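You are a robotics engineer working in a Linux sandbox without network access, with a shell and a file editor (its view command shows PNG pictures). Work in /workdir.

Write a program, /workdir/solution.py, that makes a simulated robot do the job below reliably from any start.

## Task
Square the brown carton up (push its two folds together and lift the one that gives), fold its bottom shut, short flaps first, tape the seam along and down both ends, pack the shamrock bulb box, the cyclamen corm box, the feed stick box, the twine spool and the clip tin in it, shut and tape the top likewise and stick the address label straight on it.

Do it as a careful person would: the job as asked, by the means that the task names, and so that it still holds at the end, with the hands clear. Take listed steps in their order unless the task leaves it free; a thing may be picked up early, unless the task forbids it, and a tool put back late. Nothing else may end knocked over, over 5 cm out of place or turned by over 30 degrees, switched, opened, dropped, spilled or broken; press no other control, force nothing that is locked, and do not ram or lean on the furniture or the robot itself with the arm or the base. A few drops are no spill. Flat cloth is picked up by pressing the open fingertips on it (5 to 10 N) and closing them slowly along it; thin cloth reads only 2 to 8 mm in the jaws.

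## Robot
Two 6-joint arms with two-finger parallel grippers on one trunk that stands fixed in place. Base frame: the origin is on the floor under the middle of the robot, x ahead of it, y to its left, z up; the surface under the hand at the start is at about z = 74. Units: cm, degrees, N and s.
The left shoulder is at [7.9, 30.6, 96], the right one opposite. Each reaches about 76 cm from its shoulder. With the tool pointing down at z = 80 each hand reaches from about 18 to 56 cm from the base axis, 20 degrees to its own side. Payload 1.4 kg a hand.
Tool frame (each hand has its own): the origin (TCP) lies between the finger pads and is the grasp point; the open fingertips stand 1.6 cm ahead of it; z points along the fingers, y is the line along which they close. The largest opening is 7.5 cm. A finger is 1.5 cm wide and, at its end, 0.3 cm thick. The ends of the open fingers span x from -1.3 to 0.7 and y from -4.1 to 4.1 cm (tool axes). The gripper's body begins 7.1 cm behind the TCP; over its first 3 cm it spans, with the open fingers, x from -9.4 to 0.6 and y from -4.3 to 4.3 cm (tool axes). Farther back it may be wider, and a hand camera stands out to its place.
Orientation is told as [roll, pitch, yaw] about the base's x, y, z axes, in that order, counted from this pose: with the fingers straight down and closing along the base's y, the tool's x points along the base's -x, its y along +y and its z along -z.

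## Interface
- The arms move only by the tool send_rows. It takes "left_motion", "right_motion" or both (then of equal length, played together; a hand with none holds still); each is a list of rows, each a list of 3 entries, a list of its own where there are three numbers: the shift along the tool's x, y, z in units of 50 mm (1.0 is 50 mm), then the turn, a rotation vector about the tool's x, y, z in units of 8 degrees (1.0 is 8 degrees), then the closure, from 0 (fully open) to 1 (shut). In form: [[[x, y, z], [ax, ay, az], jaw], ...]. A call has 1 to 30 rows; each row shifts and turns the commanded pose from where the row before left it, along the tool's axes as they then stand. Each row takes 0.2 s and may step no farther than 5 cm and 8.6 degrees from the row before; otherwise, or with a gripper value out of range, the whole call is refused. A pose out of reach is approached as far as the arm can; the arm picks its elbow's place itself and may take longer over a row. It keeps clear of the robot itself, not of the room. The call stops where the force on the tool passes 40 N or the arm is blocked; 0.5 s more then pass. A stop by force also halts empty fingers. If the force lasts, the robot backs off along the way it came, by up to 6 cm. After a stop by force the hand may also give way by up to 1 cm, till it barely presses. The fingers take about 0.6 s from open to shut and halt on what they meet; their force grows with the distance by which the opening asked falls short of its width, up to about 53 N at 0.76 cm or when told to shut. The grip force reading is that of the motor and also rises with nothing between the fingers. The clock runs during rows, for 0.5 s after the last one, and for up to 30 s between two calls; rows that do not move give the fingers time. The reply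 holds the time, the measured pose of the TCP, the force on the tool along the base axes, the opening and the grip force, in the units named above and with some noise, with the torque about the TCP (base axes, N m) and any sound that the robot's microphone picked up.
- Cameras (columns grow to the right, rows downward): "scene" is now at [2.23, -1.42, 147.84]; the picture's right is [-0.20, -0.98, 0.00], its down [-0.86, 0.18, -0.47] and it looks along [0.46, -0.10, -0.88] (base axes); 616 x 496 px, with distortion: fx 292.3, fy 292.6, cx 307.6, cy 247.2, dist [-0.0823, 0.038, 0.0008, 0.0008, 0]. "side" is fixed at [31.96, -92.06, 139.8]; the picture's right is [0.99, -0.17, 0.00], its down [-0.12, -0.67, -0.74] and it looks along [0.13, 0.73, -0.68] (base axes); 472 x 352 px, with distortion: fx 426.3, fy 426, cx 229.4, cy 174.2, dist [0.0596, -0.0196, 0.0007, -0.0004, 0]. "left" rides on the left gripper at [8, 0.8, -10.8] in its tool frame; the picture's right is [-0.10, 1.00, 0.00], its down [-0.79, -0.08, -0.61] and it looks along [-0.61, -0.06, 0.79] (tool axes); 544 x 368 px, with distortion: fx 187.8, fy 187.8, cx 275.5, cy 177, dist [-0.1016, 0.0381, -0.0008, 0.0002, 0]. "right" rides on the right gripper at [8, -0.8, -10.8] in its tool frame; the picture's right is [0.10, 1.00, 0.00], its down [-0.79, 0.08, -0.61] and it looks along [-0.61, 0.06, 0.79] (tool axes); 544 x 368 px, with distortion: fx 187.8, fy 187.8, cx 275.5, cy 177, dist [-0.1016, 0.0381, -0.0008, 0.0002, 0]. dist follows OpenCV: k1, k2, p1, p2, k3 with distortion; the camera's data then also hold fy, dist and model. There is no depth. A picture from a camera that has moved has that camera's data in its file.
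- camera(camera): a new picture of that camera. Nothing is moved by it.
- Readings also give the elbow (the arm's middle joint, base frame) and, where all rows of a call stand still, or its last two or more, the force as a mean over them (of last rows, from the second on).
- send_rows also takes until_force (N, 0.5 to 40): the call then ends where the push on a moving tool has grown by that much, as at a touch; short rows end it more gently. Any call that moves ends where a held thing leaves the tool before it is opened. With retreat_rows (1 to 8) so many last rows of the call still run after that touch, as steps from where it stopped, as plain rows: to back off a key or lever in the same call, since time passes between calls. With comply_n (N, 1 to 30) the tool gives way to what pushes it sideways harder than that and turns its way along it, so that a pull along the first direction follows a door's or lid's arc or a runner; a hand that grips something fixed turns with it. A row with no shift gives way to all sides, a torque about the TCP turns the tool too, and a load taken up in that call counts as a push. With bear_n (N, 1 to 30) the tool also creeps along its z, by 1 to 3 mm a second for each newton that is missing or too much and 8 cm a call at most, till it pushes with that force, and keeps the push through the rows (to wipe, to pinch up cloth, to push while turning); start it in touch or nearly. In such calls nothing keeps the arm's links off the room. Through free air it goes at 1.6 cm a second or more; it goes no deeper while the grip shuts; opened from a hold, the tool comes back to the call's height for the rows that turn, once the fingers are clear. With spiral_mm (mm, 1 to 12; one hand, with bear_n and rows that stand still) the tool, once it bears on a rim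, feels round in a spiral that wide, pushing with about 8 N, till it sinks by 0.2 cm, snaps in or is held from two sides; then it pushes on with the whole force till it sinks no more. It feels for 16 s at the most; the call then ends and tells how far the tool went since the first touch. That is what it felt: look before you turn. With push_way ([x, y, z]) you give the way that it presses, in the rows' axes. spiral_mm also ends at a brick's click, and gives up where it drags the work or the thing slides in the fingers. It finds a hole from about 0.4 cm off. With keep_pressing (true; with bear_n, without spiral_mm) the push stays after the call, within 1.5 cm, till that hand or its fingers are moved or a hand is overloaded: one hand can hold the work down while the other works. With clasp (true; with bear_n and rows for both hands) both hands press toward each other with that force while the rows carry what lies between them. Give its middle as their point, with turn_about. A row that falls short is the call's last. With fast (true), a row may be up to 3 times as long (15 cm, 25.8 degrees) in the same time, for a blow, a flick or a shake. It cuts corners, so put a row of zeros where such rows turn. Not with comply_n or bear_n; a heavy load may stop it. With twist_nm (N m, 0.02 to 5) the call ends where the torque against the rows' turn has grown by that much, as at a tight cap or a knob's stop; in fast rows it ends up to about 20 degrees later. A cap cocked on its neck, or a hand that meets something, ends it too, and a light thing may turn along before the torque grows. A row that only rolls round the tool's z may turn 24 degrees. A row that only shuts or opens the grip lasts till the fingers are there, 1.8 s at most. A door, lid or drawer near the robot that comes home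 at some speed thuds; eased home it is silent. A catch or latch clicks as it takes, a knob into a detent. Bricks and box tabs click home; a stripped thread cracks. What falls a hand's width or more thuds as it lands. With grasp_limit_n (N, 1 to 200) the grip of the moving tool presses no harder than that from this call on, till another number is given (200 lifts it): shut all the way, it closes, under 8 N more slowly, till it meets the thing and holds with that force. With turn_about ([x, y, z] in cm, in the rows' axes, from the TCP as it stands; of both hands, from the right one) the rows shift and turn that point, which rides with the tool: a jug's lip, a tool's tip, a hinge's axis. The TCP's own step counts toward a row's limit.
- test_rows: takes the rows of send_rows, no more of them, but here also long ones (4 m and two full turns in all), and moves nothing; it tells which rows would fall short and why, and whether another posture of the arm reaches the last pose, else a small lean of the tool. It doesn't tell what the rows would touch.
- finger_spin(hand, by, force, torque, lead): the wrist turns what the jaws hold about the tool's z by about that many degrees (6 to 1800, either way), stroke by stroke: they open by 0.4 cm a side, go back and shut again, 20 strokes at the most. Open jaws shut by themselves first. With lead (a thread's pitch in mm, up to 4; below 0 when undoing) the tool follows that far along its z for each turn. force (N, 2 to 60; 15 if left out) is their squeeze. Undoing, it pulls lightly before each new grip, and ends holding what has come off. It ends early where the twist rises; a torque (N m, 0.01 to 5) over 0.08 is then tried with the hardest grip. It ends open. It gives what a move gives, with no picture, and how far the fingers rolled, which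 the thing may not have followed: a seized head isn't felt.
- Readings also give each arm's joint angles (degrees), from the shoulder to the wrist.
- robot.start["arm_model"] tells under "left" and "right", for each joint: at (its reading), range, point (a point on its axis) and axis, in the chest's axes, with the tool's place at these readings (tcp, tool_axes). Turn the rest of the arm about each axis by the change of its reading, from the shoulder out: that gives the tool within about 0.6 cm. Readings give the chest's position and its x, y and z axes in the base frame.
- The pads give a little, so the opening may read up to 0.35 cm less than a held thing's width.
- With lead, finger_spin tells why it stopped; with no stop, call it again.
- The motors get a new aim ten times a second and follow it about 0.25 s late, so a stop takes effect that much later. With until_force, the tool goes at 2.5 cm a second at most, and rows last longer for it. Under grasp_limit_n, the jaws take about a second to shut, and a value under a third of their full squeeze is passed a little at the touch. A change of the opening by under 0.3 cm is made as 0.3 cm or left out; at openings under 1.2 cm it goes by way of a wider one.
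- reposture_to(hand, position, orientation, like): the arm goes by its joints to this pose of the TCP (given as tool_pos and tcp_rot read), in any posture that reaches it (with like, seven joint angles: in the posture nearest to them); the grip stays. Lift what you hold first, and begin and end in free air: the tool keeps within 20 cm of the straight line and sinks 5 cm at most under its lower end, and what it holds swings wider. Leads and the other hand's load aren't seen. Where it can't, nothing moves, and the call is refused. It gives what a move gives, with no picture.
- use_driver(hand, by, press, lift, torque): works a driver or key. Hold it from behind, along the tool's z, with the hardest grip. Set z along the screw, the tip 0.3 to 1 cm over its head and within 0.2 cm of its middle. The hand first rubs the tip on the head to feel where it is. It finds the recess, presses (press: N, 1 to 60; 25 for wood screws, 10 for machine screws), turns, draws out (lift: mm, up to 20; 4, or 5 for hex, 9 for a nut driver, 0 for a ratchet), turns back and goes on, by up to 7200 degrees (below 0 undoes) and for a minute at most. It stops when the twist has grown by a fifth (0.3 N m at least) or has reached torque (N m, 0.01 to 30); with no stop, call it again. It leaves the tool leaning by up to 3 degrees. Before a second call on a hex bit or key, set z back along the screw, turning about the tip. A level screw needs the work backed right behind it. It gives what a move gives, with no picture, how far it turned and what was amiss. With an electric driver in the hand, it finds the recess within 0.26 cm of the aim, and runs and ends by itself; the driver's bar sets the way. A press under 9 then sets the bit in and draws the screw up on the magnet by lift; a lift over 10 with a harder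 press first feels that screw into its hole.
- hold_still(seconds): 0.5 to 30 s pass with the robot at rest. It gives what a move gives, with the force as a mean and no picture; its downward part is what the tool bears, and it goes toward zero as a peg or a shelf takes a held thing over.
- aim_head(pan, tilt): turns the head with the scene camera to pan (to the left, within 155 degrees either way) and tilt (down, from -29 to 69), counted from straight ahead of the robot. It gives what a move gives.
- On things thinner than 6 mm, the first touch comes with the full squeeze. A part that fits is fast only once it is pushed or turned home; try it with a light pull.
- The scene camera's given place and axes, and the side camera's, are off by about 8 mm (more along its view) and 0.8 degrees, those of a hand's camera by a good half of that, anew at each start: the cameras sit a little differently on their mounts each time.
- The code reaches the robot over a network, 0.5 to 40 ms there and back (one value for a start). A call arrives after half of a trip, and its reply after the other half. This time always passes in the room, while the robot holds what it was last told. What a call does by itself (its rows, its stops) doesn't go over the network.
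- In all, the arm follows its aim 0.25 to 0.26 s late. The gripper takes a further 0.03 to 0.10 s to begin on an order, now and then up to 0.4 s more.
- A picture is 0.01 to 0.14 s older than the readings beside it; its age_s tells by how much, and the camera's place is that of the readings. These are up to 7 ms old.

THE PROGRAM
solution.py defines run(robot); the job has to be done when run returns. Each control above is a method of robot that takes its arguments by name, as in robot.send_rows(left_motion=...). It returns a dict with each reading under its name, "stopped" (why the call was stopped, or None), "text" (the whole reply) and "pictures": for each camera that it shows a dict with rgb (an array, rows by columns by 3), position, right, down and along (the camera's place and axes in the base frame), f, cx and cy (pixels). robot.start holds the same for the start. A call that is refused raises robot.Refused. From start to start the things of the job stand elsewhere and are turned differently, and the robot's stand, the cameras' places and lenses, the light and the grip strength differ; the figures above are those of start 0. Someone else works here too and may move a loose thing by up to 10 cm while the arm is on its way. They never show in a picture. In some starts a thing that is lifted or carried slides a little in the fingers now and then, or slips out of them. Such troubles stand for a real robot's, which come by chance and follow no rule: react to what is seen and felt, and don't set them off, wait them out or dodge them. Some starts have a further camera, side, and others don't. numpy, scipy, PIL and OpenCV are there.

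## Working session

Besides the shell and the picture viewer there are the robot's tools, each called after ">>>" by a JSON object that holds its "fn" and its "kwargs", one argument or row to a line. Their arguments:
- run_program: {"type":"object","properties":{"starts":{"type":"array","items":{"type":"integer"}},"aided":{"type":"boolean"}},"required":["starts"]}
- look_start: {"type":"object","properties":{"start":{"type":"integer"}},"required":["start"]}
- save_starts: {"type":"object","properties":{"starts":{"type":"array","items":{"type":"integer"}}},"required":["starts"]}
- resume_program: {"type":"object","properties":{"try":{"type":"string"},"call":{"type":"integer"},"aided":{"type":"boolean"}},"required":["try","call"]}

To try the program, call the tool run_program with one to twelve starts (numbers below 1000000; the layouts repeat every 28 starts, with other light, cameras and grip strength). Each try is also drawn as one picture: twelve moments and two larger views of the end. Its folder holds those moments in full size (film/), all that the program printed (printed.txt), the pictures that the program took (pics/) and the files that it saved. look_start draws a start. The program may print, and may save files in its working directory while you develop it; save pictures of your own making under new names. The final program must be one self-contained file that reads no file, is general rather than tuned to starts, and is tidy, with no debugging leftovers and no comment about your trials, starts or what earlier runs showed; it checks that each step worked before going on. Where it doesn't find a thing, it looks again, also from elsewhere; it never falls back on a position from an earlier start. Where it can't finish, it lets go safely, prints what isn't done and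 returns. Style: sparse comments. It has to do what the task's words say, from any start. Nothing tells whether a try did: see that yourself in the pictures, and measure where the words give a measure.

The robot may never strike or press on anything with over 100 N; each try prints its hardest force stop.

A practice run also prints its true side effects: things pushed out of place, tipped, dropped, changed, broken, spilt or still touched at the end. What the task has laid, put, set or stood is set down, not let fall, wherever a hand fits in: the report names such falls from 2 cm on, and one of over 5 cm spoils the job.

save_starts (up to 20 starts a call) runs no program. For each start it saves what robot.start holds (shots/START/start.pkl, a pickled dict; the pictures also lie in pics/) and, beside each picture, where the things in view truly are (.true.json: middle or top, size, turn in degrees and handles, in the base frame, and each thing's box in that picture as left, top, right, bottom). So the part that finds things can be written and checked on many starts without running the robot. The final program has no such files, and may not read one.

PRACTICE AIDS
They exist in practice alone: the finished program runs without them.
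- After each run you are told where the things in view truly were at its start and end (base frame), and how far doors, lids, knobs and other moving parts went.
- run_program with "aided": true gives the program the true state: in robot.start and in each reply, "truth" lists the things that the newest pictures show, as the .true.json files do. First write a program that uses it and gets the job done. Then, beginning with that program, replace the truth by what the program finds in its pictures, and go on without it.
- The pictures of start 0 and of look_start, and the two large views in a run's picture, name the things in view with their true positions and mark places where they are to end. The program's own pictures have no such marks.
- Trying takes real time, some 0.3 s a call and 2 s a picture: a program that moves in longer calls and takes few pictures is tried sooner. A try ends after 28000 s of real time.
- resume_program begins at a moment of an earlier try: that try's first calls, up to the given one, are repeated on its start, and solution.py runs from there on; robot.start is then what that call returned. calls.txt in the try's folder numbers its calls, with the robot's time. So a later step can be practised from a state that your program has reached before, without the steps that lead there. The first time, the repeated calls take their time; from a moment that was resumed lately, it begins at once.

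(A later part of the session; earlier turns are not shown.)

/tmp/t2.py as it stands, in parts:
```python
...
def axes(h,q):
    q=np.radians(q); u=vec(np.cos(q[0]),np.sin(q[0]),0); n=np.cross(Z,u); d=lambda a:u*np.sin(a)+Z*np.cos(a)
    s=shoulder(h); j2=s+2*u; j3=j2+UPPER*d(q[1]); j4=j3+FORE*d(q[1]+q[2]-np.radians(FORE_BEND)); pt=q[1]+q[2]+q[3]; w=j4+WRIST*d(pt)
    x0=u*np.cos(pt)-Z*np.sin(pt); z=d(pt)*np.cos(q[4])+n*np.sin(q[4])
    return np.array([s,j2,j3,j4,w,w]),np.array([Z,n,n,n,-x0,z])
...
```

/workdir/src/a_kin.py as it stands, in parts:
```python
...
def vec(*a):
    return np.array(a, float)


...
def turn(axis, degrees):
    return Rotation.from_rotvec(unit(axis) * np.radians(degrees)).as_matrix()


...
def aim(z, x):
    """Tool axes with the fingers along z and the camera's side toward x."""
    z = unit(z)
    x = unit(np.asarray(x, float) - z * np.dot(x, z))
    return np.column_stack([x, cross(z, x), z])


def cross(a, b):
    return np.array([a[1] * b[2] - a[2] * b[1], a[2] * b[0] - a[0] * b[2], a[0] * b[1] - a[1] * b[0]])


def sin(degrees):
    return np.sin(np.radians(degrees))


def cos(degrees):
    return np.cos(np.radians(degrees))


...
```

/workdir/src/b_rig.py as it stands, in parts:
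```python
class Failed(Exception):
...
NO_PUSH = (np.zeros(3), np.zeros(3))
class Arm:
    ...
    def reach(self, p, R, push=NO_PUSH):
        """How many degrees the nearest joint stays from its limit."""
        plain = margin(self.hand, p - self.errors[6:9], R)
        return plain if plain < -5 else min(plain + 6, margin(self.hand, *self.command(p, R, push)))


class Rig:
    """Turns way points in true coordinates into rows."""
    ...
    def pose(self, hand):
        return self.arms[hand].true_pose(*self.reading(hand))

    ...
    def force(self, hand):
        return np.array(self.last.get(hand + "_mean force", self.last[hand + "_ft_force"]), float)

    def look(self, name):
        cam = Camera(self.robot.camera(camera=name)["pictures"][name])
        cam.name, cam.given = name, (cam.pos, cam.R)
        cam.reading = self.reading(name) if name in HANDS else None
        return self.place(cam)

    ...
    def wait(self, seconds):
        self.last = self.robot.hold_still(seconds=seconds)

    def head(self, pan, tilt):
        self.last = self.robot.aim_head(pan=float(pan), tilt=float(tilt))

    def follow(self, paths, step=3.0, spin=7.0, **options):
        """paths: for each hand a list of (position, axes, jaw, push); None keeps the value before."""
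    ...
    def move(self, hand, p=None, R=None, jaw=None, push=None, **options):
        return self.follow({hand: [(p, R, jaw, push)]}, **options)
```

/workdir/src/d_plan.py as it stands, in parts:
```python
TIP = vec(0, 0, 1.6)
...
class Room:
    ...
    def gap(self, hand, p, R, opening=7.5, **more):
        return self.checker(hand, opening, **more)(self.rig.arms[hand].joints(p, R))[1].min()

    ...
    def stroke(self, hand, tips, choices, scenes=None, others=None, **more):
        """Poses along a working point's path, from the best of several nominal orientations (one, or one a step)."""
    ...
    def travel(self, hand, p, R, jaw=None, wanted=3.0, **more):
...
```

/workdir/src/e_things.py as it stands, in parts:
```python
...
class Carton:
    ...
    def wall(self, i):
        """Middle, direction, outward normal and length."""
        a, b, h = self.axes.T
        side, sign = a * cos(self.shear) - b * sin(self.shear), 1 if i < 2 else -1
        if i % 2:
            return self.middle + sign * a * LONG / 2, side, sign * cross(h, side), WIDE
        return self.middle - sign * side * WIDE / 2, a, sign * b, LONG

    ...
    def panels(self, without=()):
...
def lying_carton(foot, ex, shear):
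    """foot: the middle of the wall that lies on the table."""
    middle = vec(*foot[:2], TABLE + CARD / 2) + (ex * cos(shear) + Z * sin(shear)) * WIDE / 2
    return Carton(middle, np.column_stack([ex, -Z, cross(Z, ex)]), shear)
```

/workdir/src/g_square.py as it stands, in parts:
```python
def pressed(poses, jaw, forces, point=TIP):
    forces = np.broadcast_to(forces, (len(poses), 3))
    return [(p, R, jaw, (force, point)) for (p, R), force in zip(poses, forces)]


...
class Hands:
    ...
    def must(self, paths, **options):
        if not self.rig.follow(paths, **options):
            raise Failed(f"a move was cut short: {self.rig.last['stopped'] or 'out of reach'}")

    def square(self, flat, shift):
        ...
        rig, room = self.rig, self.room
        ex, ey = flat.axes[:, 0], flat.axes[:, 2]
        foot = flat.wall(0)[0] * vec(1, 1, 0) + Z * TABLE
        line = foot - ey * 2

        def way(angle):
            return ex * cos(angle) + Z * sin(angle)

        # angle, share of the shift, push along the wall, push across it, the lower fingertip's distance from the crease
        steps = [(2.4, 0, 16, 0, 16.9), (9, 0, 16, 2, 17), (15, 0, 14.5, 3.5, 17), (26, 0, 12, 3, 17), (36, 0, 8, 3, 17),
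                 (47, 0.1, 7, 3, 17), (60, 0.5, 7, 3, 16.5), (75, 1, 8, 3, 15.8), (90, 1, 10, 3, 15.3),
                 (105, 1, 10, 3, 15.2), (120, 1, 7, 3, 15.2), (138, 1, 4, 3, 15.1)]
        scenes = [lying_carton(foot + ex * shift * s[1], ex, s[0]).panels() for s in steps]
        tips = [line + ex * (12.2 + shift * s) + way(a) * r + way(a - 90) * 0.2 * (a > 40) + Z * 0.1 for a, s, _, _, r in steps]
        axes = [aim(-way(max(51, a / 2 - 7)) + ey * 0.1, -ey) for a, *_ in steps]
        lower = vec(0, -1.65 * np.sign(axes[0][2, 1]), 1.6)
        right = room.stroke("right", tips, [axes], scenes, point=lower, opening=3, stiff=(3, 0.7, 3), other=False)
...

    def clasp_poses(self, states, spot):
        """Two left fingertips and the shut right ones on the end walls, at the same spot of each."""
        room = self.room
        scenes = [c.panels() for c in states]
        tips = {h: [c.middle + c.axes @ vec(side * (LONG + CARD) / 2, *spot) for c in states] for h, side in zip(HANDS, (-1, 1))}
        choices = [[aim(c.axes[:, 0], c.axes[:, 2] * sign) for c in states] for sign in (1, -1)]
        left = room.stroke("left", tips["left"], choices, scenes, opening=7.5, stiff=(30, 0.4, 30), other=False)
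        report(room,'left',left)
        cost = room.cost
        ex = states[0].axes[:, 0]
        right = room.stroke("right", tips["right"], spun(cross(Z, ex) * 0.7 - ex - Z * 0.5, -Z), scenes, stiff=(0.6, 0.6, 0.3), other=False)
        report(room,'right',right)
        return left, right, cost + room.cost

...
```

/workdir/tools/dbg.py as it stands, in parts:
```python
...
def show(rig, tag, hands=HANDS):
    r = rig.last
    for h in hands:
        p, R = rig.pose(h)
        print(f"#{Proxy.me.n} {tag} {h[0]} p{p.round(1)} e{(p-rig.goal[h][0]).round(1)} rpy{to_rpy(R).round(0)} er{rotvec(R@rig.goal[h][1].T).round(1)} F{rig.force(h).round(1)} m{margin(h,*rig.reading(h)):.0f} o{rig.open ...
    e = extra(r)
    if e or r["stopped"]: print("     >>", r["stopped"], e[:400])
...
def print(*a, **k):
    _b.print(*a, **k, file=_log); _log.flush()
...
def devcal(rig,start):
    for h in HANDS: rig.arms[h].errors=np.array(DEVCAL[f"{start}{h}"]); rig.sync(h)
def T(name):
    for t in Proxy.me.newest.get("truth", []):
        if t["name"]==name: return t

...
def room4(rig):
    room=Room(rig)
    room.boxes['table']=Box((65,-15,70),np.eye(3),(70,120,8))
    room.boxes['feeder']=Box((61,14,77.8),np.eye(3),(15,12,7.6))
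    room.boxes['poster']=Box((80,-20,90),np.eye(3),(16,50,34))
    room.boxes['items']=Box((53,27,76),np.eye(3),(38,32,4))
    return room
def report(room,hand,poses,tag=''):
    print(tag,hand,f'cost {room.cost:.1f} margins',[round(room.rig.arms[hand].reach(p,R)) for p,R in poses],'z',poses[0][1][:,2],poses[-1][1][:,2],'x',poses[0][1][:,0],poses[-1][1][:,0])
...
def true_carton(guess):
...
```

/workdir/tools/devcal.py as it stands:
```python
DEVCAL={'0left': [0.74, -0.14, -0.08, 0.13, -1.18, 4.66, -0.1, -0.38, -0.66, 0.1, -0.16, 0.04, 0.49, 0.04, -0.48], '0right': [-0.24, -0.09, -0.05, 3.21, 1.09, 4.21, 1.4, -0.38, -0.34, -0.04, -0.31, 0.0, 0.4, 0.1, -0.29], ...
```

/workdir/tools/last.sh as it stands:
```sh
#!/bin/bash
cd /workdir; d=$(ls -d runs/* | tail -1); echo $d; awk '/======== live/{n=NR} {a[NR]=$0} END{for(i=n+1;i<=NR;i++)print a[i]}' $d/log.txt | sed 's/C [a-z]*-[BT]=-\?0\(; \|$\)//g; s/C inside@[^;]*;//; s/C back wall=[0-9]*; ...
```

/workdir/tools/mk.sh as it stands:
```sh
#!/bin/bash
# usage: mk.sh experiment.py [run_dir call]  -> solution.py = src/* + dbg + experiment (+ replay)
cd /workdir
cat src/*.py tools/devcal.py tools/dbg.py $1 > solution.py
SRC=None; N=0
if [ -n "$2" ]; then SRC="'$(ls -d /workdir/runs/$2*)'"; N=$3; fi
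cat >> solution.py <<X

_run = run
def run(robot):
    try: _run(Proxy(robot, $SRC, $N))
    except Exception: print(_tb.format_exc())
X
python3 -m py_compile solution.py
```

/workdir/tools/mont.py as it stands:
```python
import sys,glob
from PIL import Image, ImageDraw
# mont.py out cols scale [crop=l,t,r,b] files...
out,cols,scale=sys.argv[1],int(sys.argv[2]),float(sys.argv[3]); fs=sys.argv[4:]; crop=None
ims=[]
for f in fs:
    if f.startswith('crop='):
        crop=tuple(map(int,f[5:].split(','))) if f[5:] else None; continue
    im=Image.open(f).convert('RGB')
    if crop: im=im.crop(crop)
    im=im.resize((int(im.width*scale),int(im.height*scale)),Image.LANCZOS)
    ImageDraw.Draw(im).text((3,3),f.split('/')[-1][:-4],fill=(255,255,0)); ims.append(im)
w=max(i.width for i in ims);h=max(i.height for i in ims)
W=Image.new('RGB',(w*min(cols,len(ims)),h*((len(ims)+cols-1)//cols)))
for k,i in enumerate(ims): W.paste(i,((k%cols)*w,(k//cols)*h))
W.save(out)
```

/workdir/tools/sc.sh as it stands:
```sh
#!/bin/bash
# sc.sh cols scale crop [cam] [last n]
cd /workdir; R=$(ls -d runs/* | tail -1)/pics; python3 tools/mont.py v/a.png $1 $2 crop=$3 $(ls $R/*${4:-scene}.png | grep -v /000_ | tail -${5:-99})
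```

View /workdir/v/a.png

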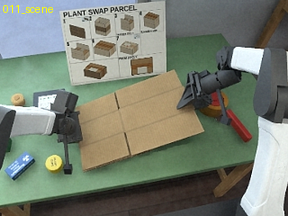

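```bash
cd /workdir; cat > exp/e15.py <<'EOF'
def heading(a): return vec(cos(a),sin(a),0)
def run(robot):
    rig=Rig(robot); devcal(rig,4); room=room4(rig); hands=Hands(rig,room)
    rig.head(-10,52)
    t=T('brown carton')
    def lean(d,a,back): 
        z=d*sin(a)-Z*cos(a); x=cross(Z,d); return aim(z,x*np.sign(x@back))
    first=True
    for name,H,ll,zr in [('open',16,33,1.0),('open',16,33,.7),('open',16,33,1.3),('flat',16,33,0),('flat',26,33,0),('open',26,33,.4),('flat',26,12,0),('open',16,12,1.0),('open',10,33,1.0),('flat',20,50,0)]:
        ex=heading(t['yaw']); ey=cross(Z,ex); o=vec(*t['centre'][:2],74)-ey*1
        RL=lean(ex,ll,-ey); pl=vec(0,.3*np.sign(RL[:,1]@ex),1.6)
        if name=='open': RR=lean(-ex,40,-ey); pr=vec(0,-1.5*np.sign(RR[2,1]),1.6); jaw=.6; tip=o+ex*29.3+Z*zr
        else: RR=lean(-ex,10,-ey); pr=vec(0,-.65*np.sign(RR[:,1]@ex),.7); jaw=1; tip=o+ex*29.3+Z*1.35
        L=o-ex*12.1+Z*.2-RL@pl; R=tip-RR@pr
        if first: rig.follow({'left':[(L-ex*1.3+Z*10,RL,1)],'right':[(R+ex*1.3+Z*10,RR,jaw)]}); first=False
        rig.follow({'left':[(L-ex*1.3+Z,RL,1),(L-ex*1.3,RL,1,(-Z*3,pl))],'right':[(R+ex*1.3+Z,RR,jaw),(R+ex*1.3,)]},step=1)
        rig.follow({'left':[(L,None,None,(-Z*3+ex*4,pl))],'right':[(R,None,None,(-ex*2,pr))]},step=.3)
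        p,A=rig.pose('right'); z0=(p+A@pr)[2]-74; p,A=rig.pose('left'); zl=(p+A@pl)[2]-74
        rig.follow({'left':[(None,None,None,(-Z*4+ex*H*k/6,pl)) for k in range(2,7)],'right':[(None,None,None,(-ex*H*k/6,pr)) for k in range(2,7)]})
        p,A=rig.pose('right'); z1=(p+A@pr)[2]-74
        ok=rig.follow({'right':[(R+Z*3-ex*.3,None,None,(-ex*H+Z,pr))]},step=.4)
        p,A=rig.pose('right'); z2=(p+A@pr)[2]-74
        rig.look('scene'); w=T('brown carton left wall') or T('brown carton right wall')
        print(name,H,ll,zr,f'zl {zl:.2f} z {z0:.2f} {z1:.2f} {z2:.2f}','shear',w['now'],ok,rig.force('left'),rig.force('right'))
        rig.follow({'left':[(None,None,None,(-Z*3+ex*3,pl)),(None,None,None,NO_PUSH),(L-ex*1.5+Z*2,)],'right':[(R,None,None,(-ex*3,pr)),(None,None,None,NO_PUSH),(R+ex*2+Z*2,)]},step=.5)
        if w['now']>4:
            top=o+ex*22+Z*1.3-RR@TIP
            rig.follow({'right':[(R+ex*2+Z*5,None,1),(top+Z*4,),(top,),(top,None,None,(-Z*8,TIP)),(),(),(top+Z*4,None,None,NO_PUSH),(R+ex*2+Z*5,)]},step=2)
        rig.look('scene'); t=T('brown carton') or t;  w=T('brown carton left wall'); print('   rest',w and w['now'],t['centre'],t['yaw'])
        if not T('brown carton'):
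            w=T('brown carton left wall'); t=dict(centre=np.array(w['centre'])+ex*3.5,yaw=t['yaw'])
EOF
tools/mk.sh exp/e15.py
```

```text
(no output)
```

>>> {"fn": "run_program", "kwargs": {
  "starts": [4],
  "aided": true
}}

```text
start 4: the program ran to its end; ended at 119 s after 72 calls; force stops 1, the hardest at 46 N; side effects: parcel back is still touched; picture: runs/031_start4/film.png
truly, at the start (base frame, cm): brown carton middle [49.5, -6.5, 74.2], turned -90.0 degrees; shamrock bulb box middle [50.2, 33.1, 76.0], turned 86.0 degrees; brown carton inside top [45.0, -6.5, 82.8], turned -90.0 degrees; cyclamen corm box middle [58.4, 27.0, 76.0], turned 121.0 degrees; feed stick box middle [41.2, 25.3, 75.2], turned 130.0 degrees; twine spool middle [69.4, 27.5, 75.9], turned 145.0 degrees; clip tin middle [39.6, 13.8, 75.5], turned -174.0 degrees; address label middle [59.0, 14.0, 81.5], turned -90.0 degrees; brown carton front bottom flap middle [40.1, -6.5, 74.2], turned to 0.0 degrees (shut 90.0, open 0.0); brown carton left bottom flap middle [40.5, -3.0, 74.9], turned to 0.0 degrees (shut 90.0, open 0.0); brown carton back bottom flap middle [40.1, -23.5, 75.2], turned to 0.0 degrees (shut 90.0, open 0.0); brown carton left wall middle [49.5, -3.0, 74.9], turned to 2.0 degrees (shut 90.0, open 0.0); brown carton right bottom flap middle [40.5, -27.0, 74.5], turned to -0.0 degrees (shut 90.0, open 0.0); brown carton back wall middle [49.5, -23.5, 75.2], turned to 178.0 degrees (shut 90.0, open 0.0); spider plantlet middle [49.9, 73.3, 79.8], turned 90.0 degrees; brown carton right wall middle [49.5, -27.0, 74.5], turned to 2.0 degrees (shut 90.0, open 0.0)
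truly, at the end (base frame, cm): brown carton middle [53.1, 9.3, 74.2], turned -124.0 degrees; shamrock bulb box middle [50.2, 33.1, 76.0], turned 86.0 degrees; brown carton inside top [49.4, 11.8, 82.9], turned -124.0 degrees; cyclamen corm box middle [58.2, 29.7, 76.0], turned 141.0 degrees; feed stick box middle [40.7, 26.5, 75.2], turned 136.0 degrees; twine spool middle [70.7, 29.6, 75.9], turned 139.0 degrees; clip tin middle [37.5, 16.3, 75.5], turned -155.0 degrees; address label middle [63.1, 24.4, 81.5], turned -122.0 degrees; brown carton front bottom flap middle [45.4, 14.6, 74.2], turned to 0.0 degrees (shut 90.0, open 0.0); brown carton left bottom flap middle [47.7, 17.3, 74.9], turned to 0.3 degrees (shut 90.0, open 0.0); brown carton right wall middle [41.6, -7.7, 74.5], turned to 2.0 degrees (shut 90.0, open 0.0); brown carton left wall middle [55.1, 12.2, 74.9], turned to 2.0 degrees (shut 90.0, open 0.0); brown carton right bottom flap middle [34.2, -2.6, 74.5], turned to 0.1 degrees (shut 90.0, open 0.0); brown carton back wall middle [43.6, -4.8, 75.2], turned to 178.0 degrees (shut 90.0, open 0.0); brown carton right top flap middle [49.1, -12.7, 74.5], turned to -0.0 degrees (shut 90.0, open 0.0); brown carton back bottom flap middle [35.8, 0.5, 75.1], turned to 0.2 degrees (shut 90.0, open 0.0)
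truly, parts that move: brown carton front bottom flap turns from 90 (shut) to 0 (open) degrees: 0 at the start, 0 to 0.3 on the way, 0 at the end; brown carton left bottom flap turns from 90 (shut) to 0 (open) degrees: 0 at the start, 0 to 0.3 on the way, 0.3 at the end; brown carton back bottom flap turns from 90 (shut) to 0 (open) degrees: 0 at the start, 0 to 0.4 on the way, 0.2 at the end; brown carton left wall turns from 90 (shut) to 0 (open) degrees: 2 at the start, 2 to 2.3 on the way, 2 at the end; brown carton right bottom flap turns from 90 (shut) to 0 (open) degrees: -0 at the start, -0 to 0.1 on the way, 0.1 at the end; brown carton back wall turns from 90 (shut) to 0 (open) degrees: 178 at the start, 177.7 to 178 on the way, 178 at the end; brown carton right wall turns from 90 (shut) to 0 (open) degrees: 2 at the start, 2 to 2.3 on the way, 2 at the end; brown carton left top flap turns from 90 (shut) to 0 (open) degrees: 0 at the start, 0 to 0.3 on the way, 0.3 at the end
```

```bash
cd /workdir; tools/last.sh | cut -c1-200
```

```text
runs/031_start4
open 16 33 1.0 zl 4.62 z 1.41 1.69 4.92 shear 2.0 False [-2.1  0.7  0.2] [-0.9  1.   0.7]
   rest 2.0 [50.0, -4.5, 74.2] -92.0
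open 16 33 0.7 zl 3.99 z 0.50 2.28 2.15 shear 2.0 False [0.8 0.1 0.4] [-0.5 -1.1  0. ]
   rest 2.0 [49.6, -3.3, 75.1] -94.0
open 16 33 1.3 zl 4.05 z 1.83 2.80 6.64 shear 2.0 False [2.8 0.3 0.2] [ 0.4  0.1 -0.7]
   rest 2.0 [50.3, -8.1, 75.8] -98.0
flat 16 33 0 zl 5.30 z 6.67 9.30 8.08 shear 2.0 True [-1.1  0.7  0.9] [-0.2  0.9  1.3]
   rest 2.0 [51.5, -3.1, 74.2] -103.0
flat 26 33 0 zl 4.17 z 1.67 2.88 5.55 shear 2.0 True [-0.7 -0.6  1.9] [ -2.9 -10.4  -1.7]
   rest 2.0 [51.9, 3.5, 74.2] -106.0
open 26 33 0.4 zl 2.16 z 0.89 5.79 9.12 shear 2.0 True [1.7 0.3 0.3] [ 1.  -0.7  1. ]
   rest 2.0 [52.2, 6.3, 74.2] -111.0
flat 26 12 0 zl 1.01 z 1.77 7.83 10.65 shear 2.0 True [ 1.8 -0.8 -0.2] [ 0.9 -0.2 -1.1]
   rest 2.0 [53.3, 9.3, 74.2] -122.0
open 16 12 1.0 zl 1.01 z 1.64 6.10 9.71 shear 2.0 True [-5.2  1.6  5.4] [ 0.2  0.6 -2.6]
   rest 2.0 [53.1, 9.3, 74.2] -124.0
open 10 33 1.0 zl 2.22 z 1.71 4.99 7.82 shear 2.0 True [ 7.6  5.7 13.2] [ 0.7  0.3 -1.3]
   rest 2.0 [53.1, 9.3, 74.2] -124.0
flat 20 50 0 zl 2.63 z 3.58 7.87 11.88 shear 2.0 True [-1.3 -0.1  0.1] [ 0.7 -0.1  0. ]
   rest 2.0 [53.1, 9.3, 74.2] -124.0
```

```bash
cd /workdir; cat > exp/e15.py <<'EOF'
def heading(a): return vec(cos(a),sin(a),0)
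def run(robot):
    rig=Rig(robot); devcal(rig,4); room=room4(rig); hands=Hands(rig,room)
    rig.head(-10,52)
    t=T('brown carton')
    def lean(d,a,back): 
        z=d*sin(a)-Z*cos(a); x=cross(Z,d); return aim(z,x*np.sign(x@back))
    first=True
    for name,H,ll,zr in [('open',16,'A',1.0),('open',16,'A',.7),('open',16,'A',1.25),('flat',16,'A',0),('flat',24,'A',0),('open',24,'A',.7),('open',16,'B',1.0),('flat',24,'B',0),('open',10,'A',1.0),('open',16,'C',1.0),('flat',24,'C',0)]:
        ex=heading(t['yaw']); ey=cross(Z,ex); o=vec(*t['centre'][:2],74)-ey*3.5
        RL={'A':lean(ex*.6+ey*.8,33,-ey),'B':aim(ex*.3-Z+ey*.3,-ey-ex*.3),'C':aim(ex*.5-Z+ey*.6,-ey-ex)}[ll]
        cs=np.array([(x,y,1.6) for x in(-.6,.7) for y in(-.3,.3)]); pl=cs[np.argmax(cs@RL.T@ex)]; low=(cs@RL.T)[:,2].min()-(RL@pl)[2]
        if name=='open': RR=lean(-ex+ey*.3,35,-ey); pr=vec(0,-1.5*np.sign(RR[2,1]),1.6); jaw=.6; tip=o+ex*29.3+Z*zr
        else: RR=lean(-ex,10,-ey); pr=vec(0,-.65*np.sign(RR[:,1]@ex),.7); jaw=1; tip=o+ex*29.3+Z*1.35
        L=o-ex*12.1-Z*low-RL@pl; R=tip-RR@pr
        print('   gap',round(room.gap('left',L,RL,0,skip=('table','items')),1),'reach',round(rig.arms['right'].reach(R,RR,(-ex*H,pr))),round(-low,2))
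        if first: rig.follow({'left':[(L-ex*1.3+Z*10,RL,1)],'right':[(R+ex*1.3+Z*10,RR,jaw)]}); first=False
        rig.follow({'left':[(L-ex*1.3+Z,RL,1),(L-ex*1.3,RL,1,(-Z*4,pl))],'right':[(R+ex*1.3+Z,RR,jaw),(R+ex*1.3,)]},step=1)
        for k in range(2):
            p,A=rig.pose('right'); dz=tip[2]-(p+A@pr)[2]; R=R+Z*dz; rig.move('right',R+ex*(1-.3*k))
        rig.follow({'left':[(L,None,None,(-Z*4+ex*4,pl))],'right':[(R,None,None,(-ex*2,pr))]},step=.3)
        p,A=rig.pose('right'); z0=(p+A@pr)[2]-74; p,A=rig.pose('left'); zl=(p+A@pl)[2]-74
        rig.follow({'left':[(None,None,None,(-Z*6+ex*H*k/6,pl)) for k in range(2,7)],'right':[(None,None,None,(-ex*H*k/6,pr)) for k in range(2,7)]})
        p,A=rig.pose('right'); z1=(p+A@pr)[2]-74
        ok=rig.follow({'right':[(R+Z*3-ex*.3,None,None,(-ex*H+Z,pr))]},step=.4)
        p,A=rig.pose('right'); z2=(p+A@pr)[2]-74
        rig.look('scene'); w=T('brown carton left wall') or T('brown carton right wall')
        print(name,H,ll,zr,f'zl {zl:.2f} z {z0:.2f} {z1:.2f} {z2:.2f}','SHEAR',w['now'],ok,rig.force('left'),rig.force('right'))
        rig.follow({'left':[(None,None,None,(-Z*3+ex*3,pl)),(None,None,None,NO_PUSH),(L-ex*1.5+Z*2,)],'right':[(R,None,None,(-ex*3,pr)),(None,None,None,NO_PUSH),(R+ex*2+Z*2,)]},step=.5)
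        if w['now']>4:
            top=o+ex*22+Z*1.3-RR@TIP
            rig.follow({'right':[(R+ex*2+Z*5,None,1),(top+Z*4,),(top,),(top,None,None,(-Z*8,TIP)),(),(),(top+Z*4,None,None,NO_PUSH),(R+ex*2+Z*5,)]},step=2)
        rig.look('scene'); c=true_carton(lying_carton(t['centre'],ex,2)); t=dict(centre=c.wall(0)[0],yaw=np.degrees(np.arctan2(c.axes[1,0],c.axes[0,0])))
        if abs(t['yaw']+90)>8 or t['centre'][1]>-4.5: break
EOF
tools/mk.sh exp/e15.py
```

```text
(no output)
```

>>> {"fn": "run_program", "kwargs": {
  "starts": [4],
  "aided": true
}}

```text
start 4: the program ran to its end; ended at 180 s after 105 calls; force stops 3, the hardest at 40 N; side effects: parcel right is still touched; parcel back is still touched; parcel left bottom is still touched; parcel back bottom is still touched; parcel right bottom is still touched; sp gun is still touched; picture: runs/032_start4/film.png
truly, at the start (base frame, cm): brown carton middle [49.5, -6.5, 74.2], turned -90.0 degrees; shamrock bulb box middle [50.2, 33.1, 76.0], turned 86.0 degrees; brown carton inside top [45.0, -6.5, 82.8], turned -90.0 degrees; cyclamen corm box middle [58.4, 27.0, 76.0], turned 121.0 degrees; feed stick box middle [41.2, 25.3, 75.2], turned 130.0 degrees; twine spool middle [69.4, 27.5, 75.9], turned 145.0 degrees; clip tin middle [39.6, 13.8, 75.5], turned -174.0 degrees; address label middle [59.0, 14.0, 81.5], turned -90.0 degrees; brown carton front bottom flap middle [40.1, -6.5, 74.2], turned to 0.0 degrees (shut 90.0, open 0.0); brown carton left bottom flap middle [40.5, -3.0, 74.9], turned to 0.0 degrees (shut 90.0, open 0.0); brown carton back bottom flap middle [40.1, -23.5, 75.2], turned to 0.0 degrees (shut 90.0, open 0.0); brown carton left wall middle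 [49.5, -3.0, 74.9], turned to 2.0 degrees (shut 90.0, open 0.0); brown carton right bottom flap middle [40.5, -27.0, 74.5], turned to -0.0 degrees (shut 90.0, open 0.0); brown carton back wall middle [49.5, -23.5, 75.2], turned to 178.0 degrees (shut 90.0, open 0.0); spider plantlet middle [49.9, 73.3, 79.8], turned 90.0 degrees; brown carton right wall middle [49.5, -27.0, 74.5], turned to 2.0 degrees (shut 90.0, open 0.0)
truly, at the end (base frame, cm): brown carton middle [61.9, -10.1, 75.2], turned -94.0 degrees; shamrock bulb box middle [50.2, 33.1, 76.0], turned 86.0 degrees; brown carton inside top [57.5, -9.1, 83.8], turned -94.0 degrees; cyclamen corm box middle [58.4, 27.0, 76.0], turned 121.0 degrees; feed stick box middle [41.2, 25.3, 75.2], turned 130.0 degrees; twine spool middle [69.4, 27.5, 75.9], turned 145.0 degrees; clip tin middle [39.6, 13.8, 75.5], turned -174.0 degrees; address label middle [59.6, 7.4, 81.5], turned -35.0 degrees; brown carton front bottom flap middle [52.5, -9.5, 75.2], turned to -0.2 degrees (shut 90.0, open 0.0); brown carton left bottom flap middle [53.1, -6.0, 75.5], turned to 0.5 degrees (shut 90.0, open 0.0); brown carton right bottom flap middle [51.6, -29.8, 77.7], turned to 5.8 degrees (shut 90.0, open 0.0); brown carton right wall middle [60.5, -30.5, 77.3], turned to 2.0 degrees (shut 90.0, open 0.0); brown carton left wall middle [62.1, -6.6, 75.6], turned to 2.0 degrees (shut 90.0, open 0.0); brown carton back bottom flap middle [51.4, -26.3, 78.1], turned to -5.7 degrees (shut 90.0, open 0.0); brown carton back wall middle [60.8, -26.9, 77.6], turned to 178.0 degrees (shut 90.0, open 0.0); brown carton right top flap middle [69.5, -31.1, 77.2], turned to -0.0 degrees (shut 90.0, open 0.0)
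truly, parts that move: brown carton front bottom flap turns from 90 (shut) to 0 (open) degrees: 0 at the start, -0.6 to 1.7 on the way, -0.2 at the end; brown carton left bottom flap turns from 90 (shut) to 0 (open) degrees: 0 at the start, -1.2 to 0.8 on the way, 0.5 at the end; brown carton back bottom flap turns from 90 (shut) to 0 (open) degrees: 0 at the start, -9.1 to 0 on the way, -5.7 at the end; brown carton left wall turns from 90 (shut) to 0 (open) degrees: 2 at the start, 2 to 13.3 on the way, 2 at the end; brown carton right bottom flap turns from 90 (shut) to 0 (open) degrees: -0 at the start, -0 to 9.1 on the way, 5.8 at the end; brown carton back wall turns from 90 (shut) to 0 (open) degrees: 178 at the start, 166.7 to 178 on the way, 178 at the end; brown carton right wall turns from 90 (shut) to 0 (open) degrees: 2 at the start, 2 to 13.3 on the way, 2 at the end; brown carton right top flap turns from 90 (shut) to 0 (open) degrees: -0 at the start, -0 to -0 on the way, -0 at the end
```

```bash
cd /workdir; tools/last.sh | sed 's/flaps.*//' | cut -c1-200
```

```text
runs/032_start4
   gap 2.4 reach 32 0.33
open 16 A 1.0 zl 0.06 z 1.41 2.28 5.12 SHEAR 2.0 True [0.5 0.5 0.6] [ 1.5 -0.8 -1.4]
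     carton [ 49.7 -16.8  74.7] moved[ 0.2 -1.7  0.2] turned[0. 1. 3.] shear 2 
   gap 3.4 reach 22 0.33
open 16 A 0.7 zl 0.31 z 1.12 1.25 2.27 SHEAR 5.0 True [-3.7 14.6  7.2] [  2.2 -15.3  -0.4]
     carton [ 49.8 -16.8  74.7] moved[0.  0.  0.2] turned[ 0. -0. -3.] shear 2 
   gap 2.3 reach 27 0.33
open 16 A 1.25 zl 0.05 z 0.91 1.35 4.61 SHEAR 13.1 True [-4.7 18.5 10.4] [ -2.5 -10.2   1.5]
     carton [ 50.2 -15.4  74.7] moved[0.5 1.4 0.2] turned[ 0. -0. -4.] shear 2 
   gap 0.3 reach 35 0.33
flat 16 A 0 zl 0.05 z 1.14 1.24 4.11 SHEAR 11.7 True [-1.1 13.4  8.9] [ -0.2 -13.    0.6]
     carton [ 50.4 -14.9  74.7] moved[0.2 0.5 0.2] turned[ 0. -1. -2.] shear 2 
   gap -0.3 reach 36 0.33
flat 24 A 0 zl 0.07 z 1.17 1.27 4.63 SHEAR 13.3 True [-1.6 22.   7.7] [ -2.2 -20.2   0.4]
     carton [ 50.8 -14.4  74.7] moved[0.3 0.5 0.2] turned[ 0. -1. -2.] shear 2 
   gap -0.8 reach 31 0.33
open 24 A 0.7 zl 0.03 z 0.37 2.46 8.39 SHEAR 2.0 False [0.4 0.  1.1] [-0.2 -0.5 -0.1]
     carton [ 51.6 -20.9  77.7] moved[ 0.8 -6.5  3.2] turned[-8.  4.  0.] shear 2 
   gap 2.3 reach 29 0.56
open 16 B 1.0 zl 2.64 z 1.21 2.29 3.15 SHEAR 2.0 True [-1.2  2.3  2.5] [0.7 3.1 5.6]
     carton [ 55.7 -22.1  77.1] moved[ 4.1 -1.1  2.6] turned[-6.  2.  1.] shear 2 
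   gap 2.0 reach 13 0.56
flat 24 B 0 zl 4.56 z 6.64 8.05 8.13 SHEAR 2.0 False [ 0.2 -0.6  0.4] [ 2.6  0.2 -1. ]
     carton [ 60.7 -24.   79.5] moved[ 5.  -1.8  5. ] turned[-11.  -5.   1.] shear 2 
   gap -1.8 reach -32 0.33
open 10 A 1.0 zl 5.05 z 0.62 0.38 2.48 SHEAR 2.0 True [-1.4  1.5  8. ] [ 8.3 -3.9 -0.4]
     carton [ 60.6 -24.2  76.3] moved[-0.   0.1  1.8] turned[-4.  1.  1.] shear 2 
   gap 3.1 reach -38 0.79
open 16 C 1.0 zl 1.63 z 0.80 0.73 2.17 SHEAR 2.0 True [-3.   3.8  7.1] [ 5.4 -9.  -2.8]
     carton [ 60.5 -23.7  76.4] moved[-0.1  0.5  1.9] turned[-5.  0. -0.] shear 2 
   gap 2.7 reach -40 0.79
flat 24 C 0 zl 2.10 z 3.87 2.43 2.15 SHEAR 2.0 False [-0.2  0.5  1.2] [ 0.2 -4.1  6.6]
     carton [ 61.3 -18.5  76.4] moved[0.8 5.2 1.9] turned[-4.  1.  1.] shear 2 
```

```bash
cd /workdir
python3 - <<'EOF'
p='/workdir/src/g_square.py'; s=open(p).read()
a=s.index("        # angle, share"); b=s.index("    def clasp_poses")
s=s[:a]+'''        # angle, share of the shift, push along the wall and across it, the right hand's lean
        steps = [(2.4, 0, 17, 0, 10), (9, 0, 17, 2, 10), (15, 0, 15, 3.5, 10), (26, 0, 12, 3.5, 10), (36, 0, 9, 3, 10),
                 (47, 0.1, 8, 3, 7), (60, 0.5, 7, 3, 0), (75, 1, 8, 3, -10), (90, 1, 10, 3, -23),
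                 (105, 1, 10, 2.5, -35), (120, 1, 7, 2.5, -42), (138, 1, 4, 2.5, -46)]
        scenes = [lying_carton(foot + ex * shift * s[1], ex, s[0]).panels() for s in steps]
        tips = [line + ex * (12.1 + shift * s) + way(a) * 17.2 + Z * 0.6 for a, s, *_ in steps]
        axes = [aim(-way(90 - s[4]) + ey * 0.15, -ey) for s in steps]
        flank = vec(0, -0.8 * np.sign(axes[0][:, 1] @ ex), 0.4)
        right = room.stroke("right", tips, [axes], scenes, point=flank, stiff=(6, 0.7, 6), other=False)
        report(room,'right',right)
        right = pressed(right, 1, [way(a + 90) * across - way(a) * along for a, _, along, across, _ in steps], flank)
        tips = [line + ex * (shift * s - 12.6) + Z * (0.6 * (a > 40) + 0.1) for a, s, *_ in steps[:9]]
        leans = [turn(Z, a) @ ex for a in (15, 35, 55)]
        choices = [aim(d * sin(35) - Z * cos(35), cross(Z, d) * sign) for d in leans for sign in (1, -1)]
        left = room.stroke("left", tips, choices, scenes, stiff=(1, 3, 2), other=False)
        report(room,'left',left)
        left = pressed(left, 1, [(ex * cos(a) - Z * 0.35) * n if a < 40 else ex * 6 for a, _, n, *_ in steps[:9]])

        for hand, path, out in (("left", left, -ex), ("right", right, ex)):
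            room.travel(hand, path[0][0] + out * 1.5 + Z * 9, *path[0][1:3], extra=scenes[0])
        self.must({"left": [(left[0][0] - ex * 1.3 + Z,), (left[0][0] - ex * 1.3, None, None, (-Z * 3, TIP))],
                   "right": [(right[0][0] + ex * 1.5 + Z,), (right[0][0] + ex * 1.5, None, None, (-Z, TIP))]}, step=1.5)
        self.must({"left": [(*left[0][:3], (ex * 5 - Z * 4, TIP))], "right": [(*right[0][:3], (-ex * 3 - Z, flank))]}, step=0.3)
        show(rig,'touch')
        self.must({"left": [(None, None, None, (ex * n - Z * 6, TIP)) for n in (7, 9, 12, 15, 17)],
                   "right": [(None, None, None, (-ex * n, flank)) for n in (6, 9, 12, 15, 17)]})
        self.must({"left": left[1:5], "right": right[1:5]}, step=0.6)
        show(rig,'36'); rig.look('scene'); c=true_carton(flat)
        if c.shear<15: raise Failed('plank')
        self.must({"left": left[5:], "right": right[5:9]}, step=0.7)
        show(rig,'90'); rig.look('scene'); c=true_carton(c)
        p, R = left[-1][:2]
        self.must({"left": [(p - ex * 2 + Z, R, 1, NO_PUSH), (p - ex * 5 + Z * 10,), (p - ex * 18 + Z * 18 - ey * 6,)]})
        self.must({"right": right[9:]}, step=0.6)
        rig.wait(2)
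        show(rig,'over',['right']); rig.look('scene'); true_carton(c)
        p, R = right[8][:2]
        self.must({"right": right[10:7:-1] + [(p, R, 1, NO_PUSH)]}, step=0.8)
        self.must({"right": [(p + way(30) * 5,), (p + way(30) * 9 + Z * 3,)]}, step=0.6)
        return lying_carton(foot + ex * shift, ex, 88)

'''+s[b:]
open(p,'w').write(s)
EOF
tools/mk.sh exp/e14.py
```

```text
(no output)
```

>>> {"fn": "run_program", "kwargs": {
  "starts": [4],
  "aided": true
}}

```text
start 4: the program ran to its end; ended at 22 s after 8 calls; force stops 0; side effects: parcel right is still touched; parcel left is still touched; picture: runs/033_start4/film.png
truly, at the start (base frame, cm): brown carton middle [49.5, -6.5, 74.2], turned -90.0 degrees; shamrock bulb box middle [50.2, 33.1, 76.0], turned 86.0 degrees; brown carton inside top [45.0, -6.5, 82.8], turned -90.0 degrees; cyclamen corm box middle [58.4, 27.0, 76.0], turned 121.0 degrees; feed stick box middle [41.2, 25.3, 75.2], turned 130.0 degrees; twine spool middle [69.4, 27.5, 75.9], turned 145.0 degrees; clip tin middle [39.6, 13.8, 75.5], turned -174.0 degrees; address label middle [59.0, 14.0, 81.5], turned -90.0 degrees; brown carton front bottom flap middle [40.1, -6.5, 74.2], turned to 0.0 degrees (shut 90.0, open 0.0); brown carton left bottom flap middle [40.5, -3.0, 74.9], turned to 0.0 degrees (shut 90.0, open 0.0); brown carton back bottom flap middle [40.1, -23.5, 75.2], turned to 0.0 degrees (shut 90.0, open 0.0); brown carton left wall middle [49.5, -3.0, 74.9], turned to 2.0 degrees (shut 90.0, open 0.0); brown carton right bottom flap middle [40.5, -27.0, 74.5], turned to -0.0 degrees (shut 90.0, open 0.0); brown carton back wall middle [49.5, -23.5, 75.2], turned to 178.0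 degrees (shut 90.0, open 0.0); spider plantlet middle [49.9, 73.3, 79.8], turned 90.0 degrees; brown carton right wall middle [49.5, -27.0, 74.5], turned to 2.0 degrees (shut 90.0, open 0.0)
truly, at the end (base frame, cm): brown carton middle [49.6, -6.2, 76.6], turned -89.0 degrees; shamrock bulb box middle [50.2, 33.1, 76.0], turned 86.0 degrees; brown carton inside top [45.2, -4.5, 85.1], turned -89.0 degrees; cyclamen corm box middle [58.4, 27.0, 76.0], turned 121.0 degrees; feed stick box middle [41.2, 25.3, 75.2], turned 130.0 degrees; twine spool middle [69.4, 27.5, 75.9], turned 145.0 degrees; clip tin middle [39.6, 13.8, 75.5], turned -174.0 degrees; address label middle [59.0, 14.0, 81.5], turned -90.0 degrees; brown carton right wall middle [49.9, -26.2, 81.2], turned to 2.0 degrees (shut 90.0, open 0.0); brown carton left wall middle [49.6, -2.6, 76.6], turned to 2.0 degrees (shut 90.0, open 0.0); brown carton left bottom flap middle [40.6, -2.7, 76.6], turned to 0.0 degrees (shut 90.0, open 0.0); brown carton right bottom flap middle [40.9, -26.3, 81.2], turned to -0.0 degrees (shut 90.0, open 0.0); brown carton back wall middle [49.8, -22.6, 81.1], turned to 178.0 degrees (shut 90.0, open 0.0); brown carton right top flap middle [58.9, -26.1, 81.2], turned to -0.0 degrees (shut 90.0, open 0.0); brown carton front bottom flap middle [40.3, -6.3, 76.6], turned to 0.0 degrees (shut 90.0, open 0.0); brown carton back bottom flap middle [40.5, -22.7, 81.1], turned to 0.0 degrees (shut 90.0, open 0.0)
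truly, parts that move: brown carton front bottom flap turns from 90 (shut) to 0 (open) degrees: 0 at the start, 0 to 0 on the way, 0 at the end; brown carton left bottom flap turns from 90 (shut) to 0 (open) degrees: 0 at the start, 0 to 0 on the way, 0 at the end; brown carton back bottom flap turns from 90 (shut) to 0 (open) degrees: 0 at the start, 0 to 0 on the way, 0 at the end; brown carton left wall turns from 90 (shut) to 0 (open) degrees: 2 at the start, 2 to 2 on the way, 2 at the end; brown carton right bottom flap turns from 90 (shut) to 0 (open) degrees: -0 at the start, -0 to -0 on the way, -0 at the end; brown carton back wall turns from 90 (shut) to 0 (open) degrees: 178 at the start, 178 to 178 on the way, 178 at the end; brown carton right wall turns from 90 (shut) to 0 (open) degrees: 2 at the start, 2 to 2 on the way, 2 at the end; brown carton left top flap turns from 90 (shut) to 0 (open) degrees: 0 at the start, 0 to 0 on the way, 0 at the end
```

```bash
cd /workdir; tools/last.sh | cut -c1-200; tools/sc.sh 4 .9 180,130,500,370
```

```text
runs/033_start4
 right cost 0.2 margins [54, 49, 45, 40, 36, 32, 27, 23, 17, 15, 15, 15] z [ 0.18  0.1  -0.98] [ 0.39 -0.66 -0.64] x [-0.98  0.04 -0.18] [-0.92 -0.28 -0.27]
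 left cost 4.0 margins [16, 16, 16, 16, 16, 16, 16, 14, 14] z [ 0.2  -0.25 -0.95] [ 0.36 -0.72 -0.59] x [ 0.71  0.7  -0.03] [ 0.87  0.5  -0.07]
#5 touch l p[46.5  5.7 75.6] e[-0.7 -0.8  0. ] rpy[  19.   -4. -137.] er[-1.5  1.2 -0.9] F[-2.   4.4  3.3] m16 o0.0
#5 touch r p[ 47.5 -36.1  75.7] e[0.1 0.5 0.1] rpy[  7. -10.  -2.] er[ 0.9 -0.   0.4] F[-1.1 -2.1  2. ] m53 o0.0
#7 36 l p[46.6  6.  75.7] e[-0.5 -0.5  0.1] rpy[  19.   -3. -137.] er[-1.  1. -1.] F[-0.7  7.2  4.6] m15 o0.0
#7 36 r p[ 47.8 -34.5  84.2] e[ 0.3 -1.1 -0.7] rpy[  8. -10.  -1.] er[-2.3 -0.7  0.2] F[ -0.4 -10.9   1.6] m38 o0.0
     carton [ 49.7 -14.4  78.8] moved[0.2 0.8 4.4] turned[-12.   0.   1.] shear 2 flaps [[0, 0, 0, 0], [0, 0, 0, 0]] (9 parts, res 0.3)
Traceback (most recent call last):
  File "solution.py", line 770, in run
    try: _run(Proxy(robot, None, 0))
         ~~~~^^^^^^^^^^^^^^^^^^^^^^^
  File "solution.py", line 763, in run
    c=hands.square(flat,8)
  File "solution.py", line 593, in square
    if c.shear<15: raise Failed('plank')
                   ^^^^^^^^^^^^^^^^^^^^^
<run_path>.Failed: plank
```

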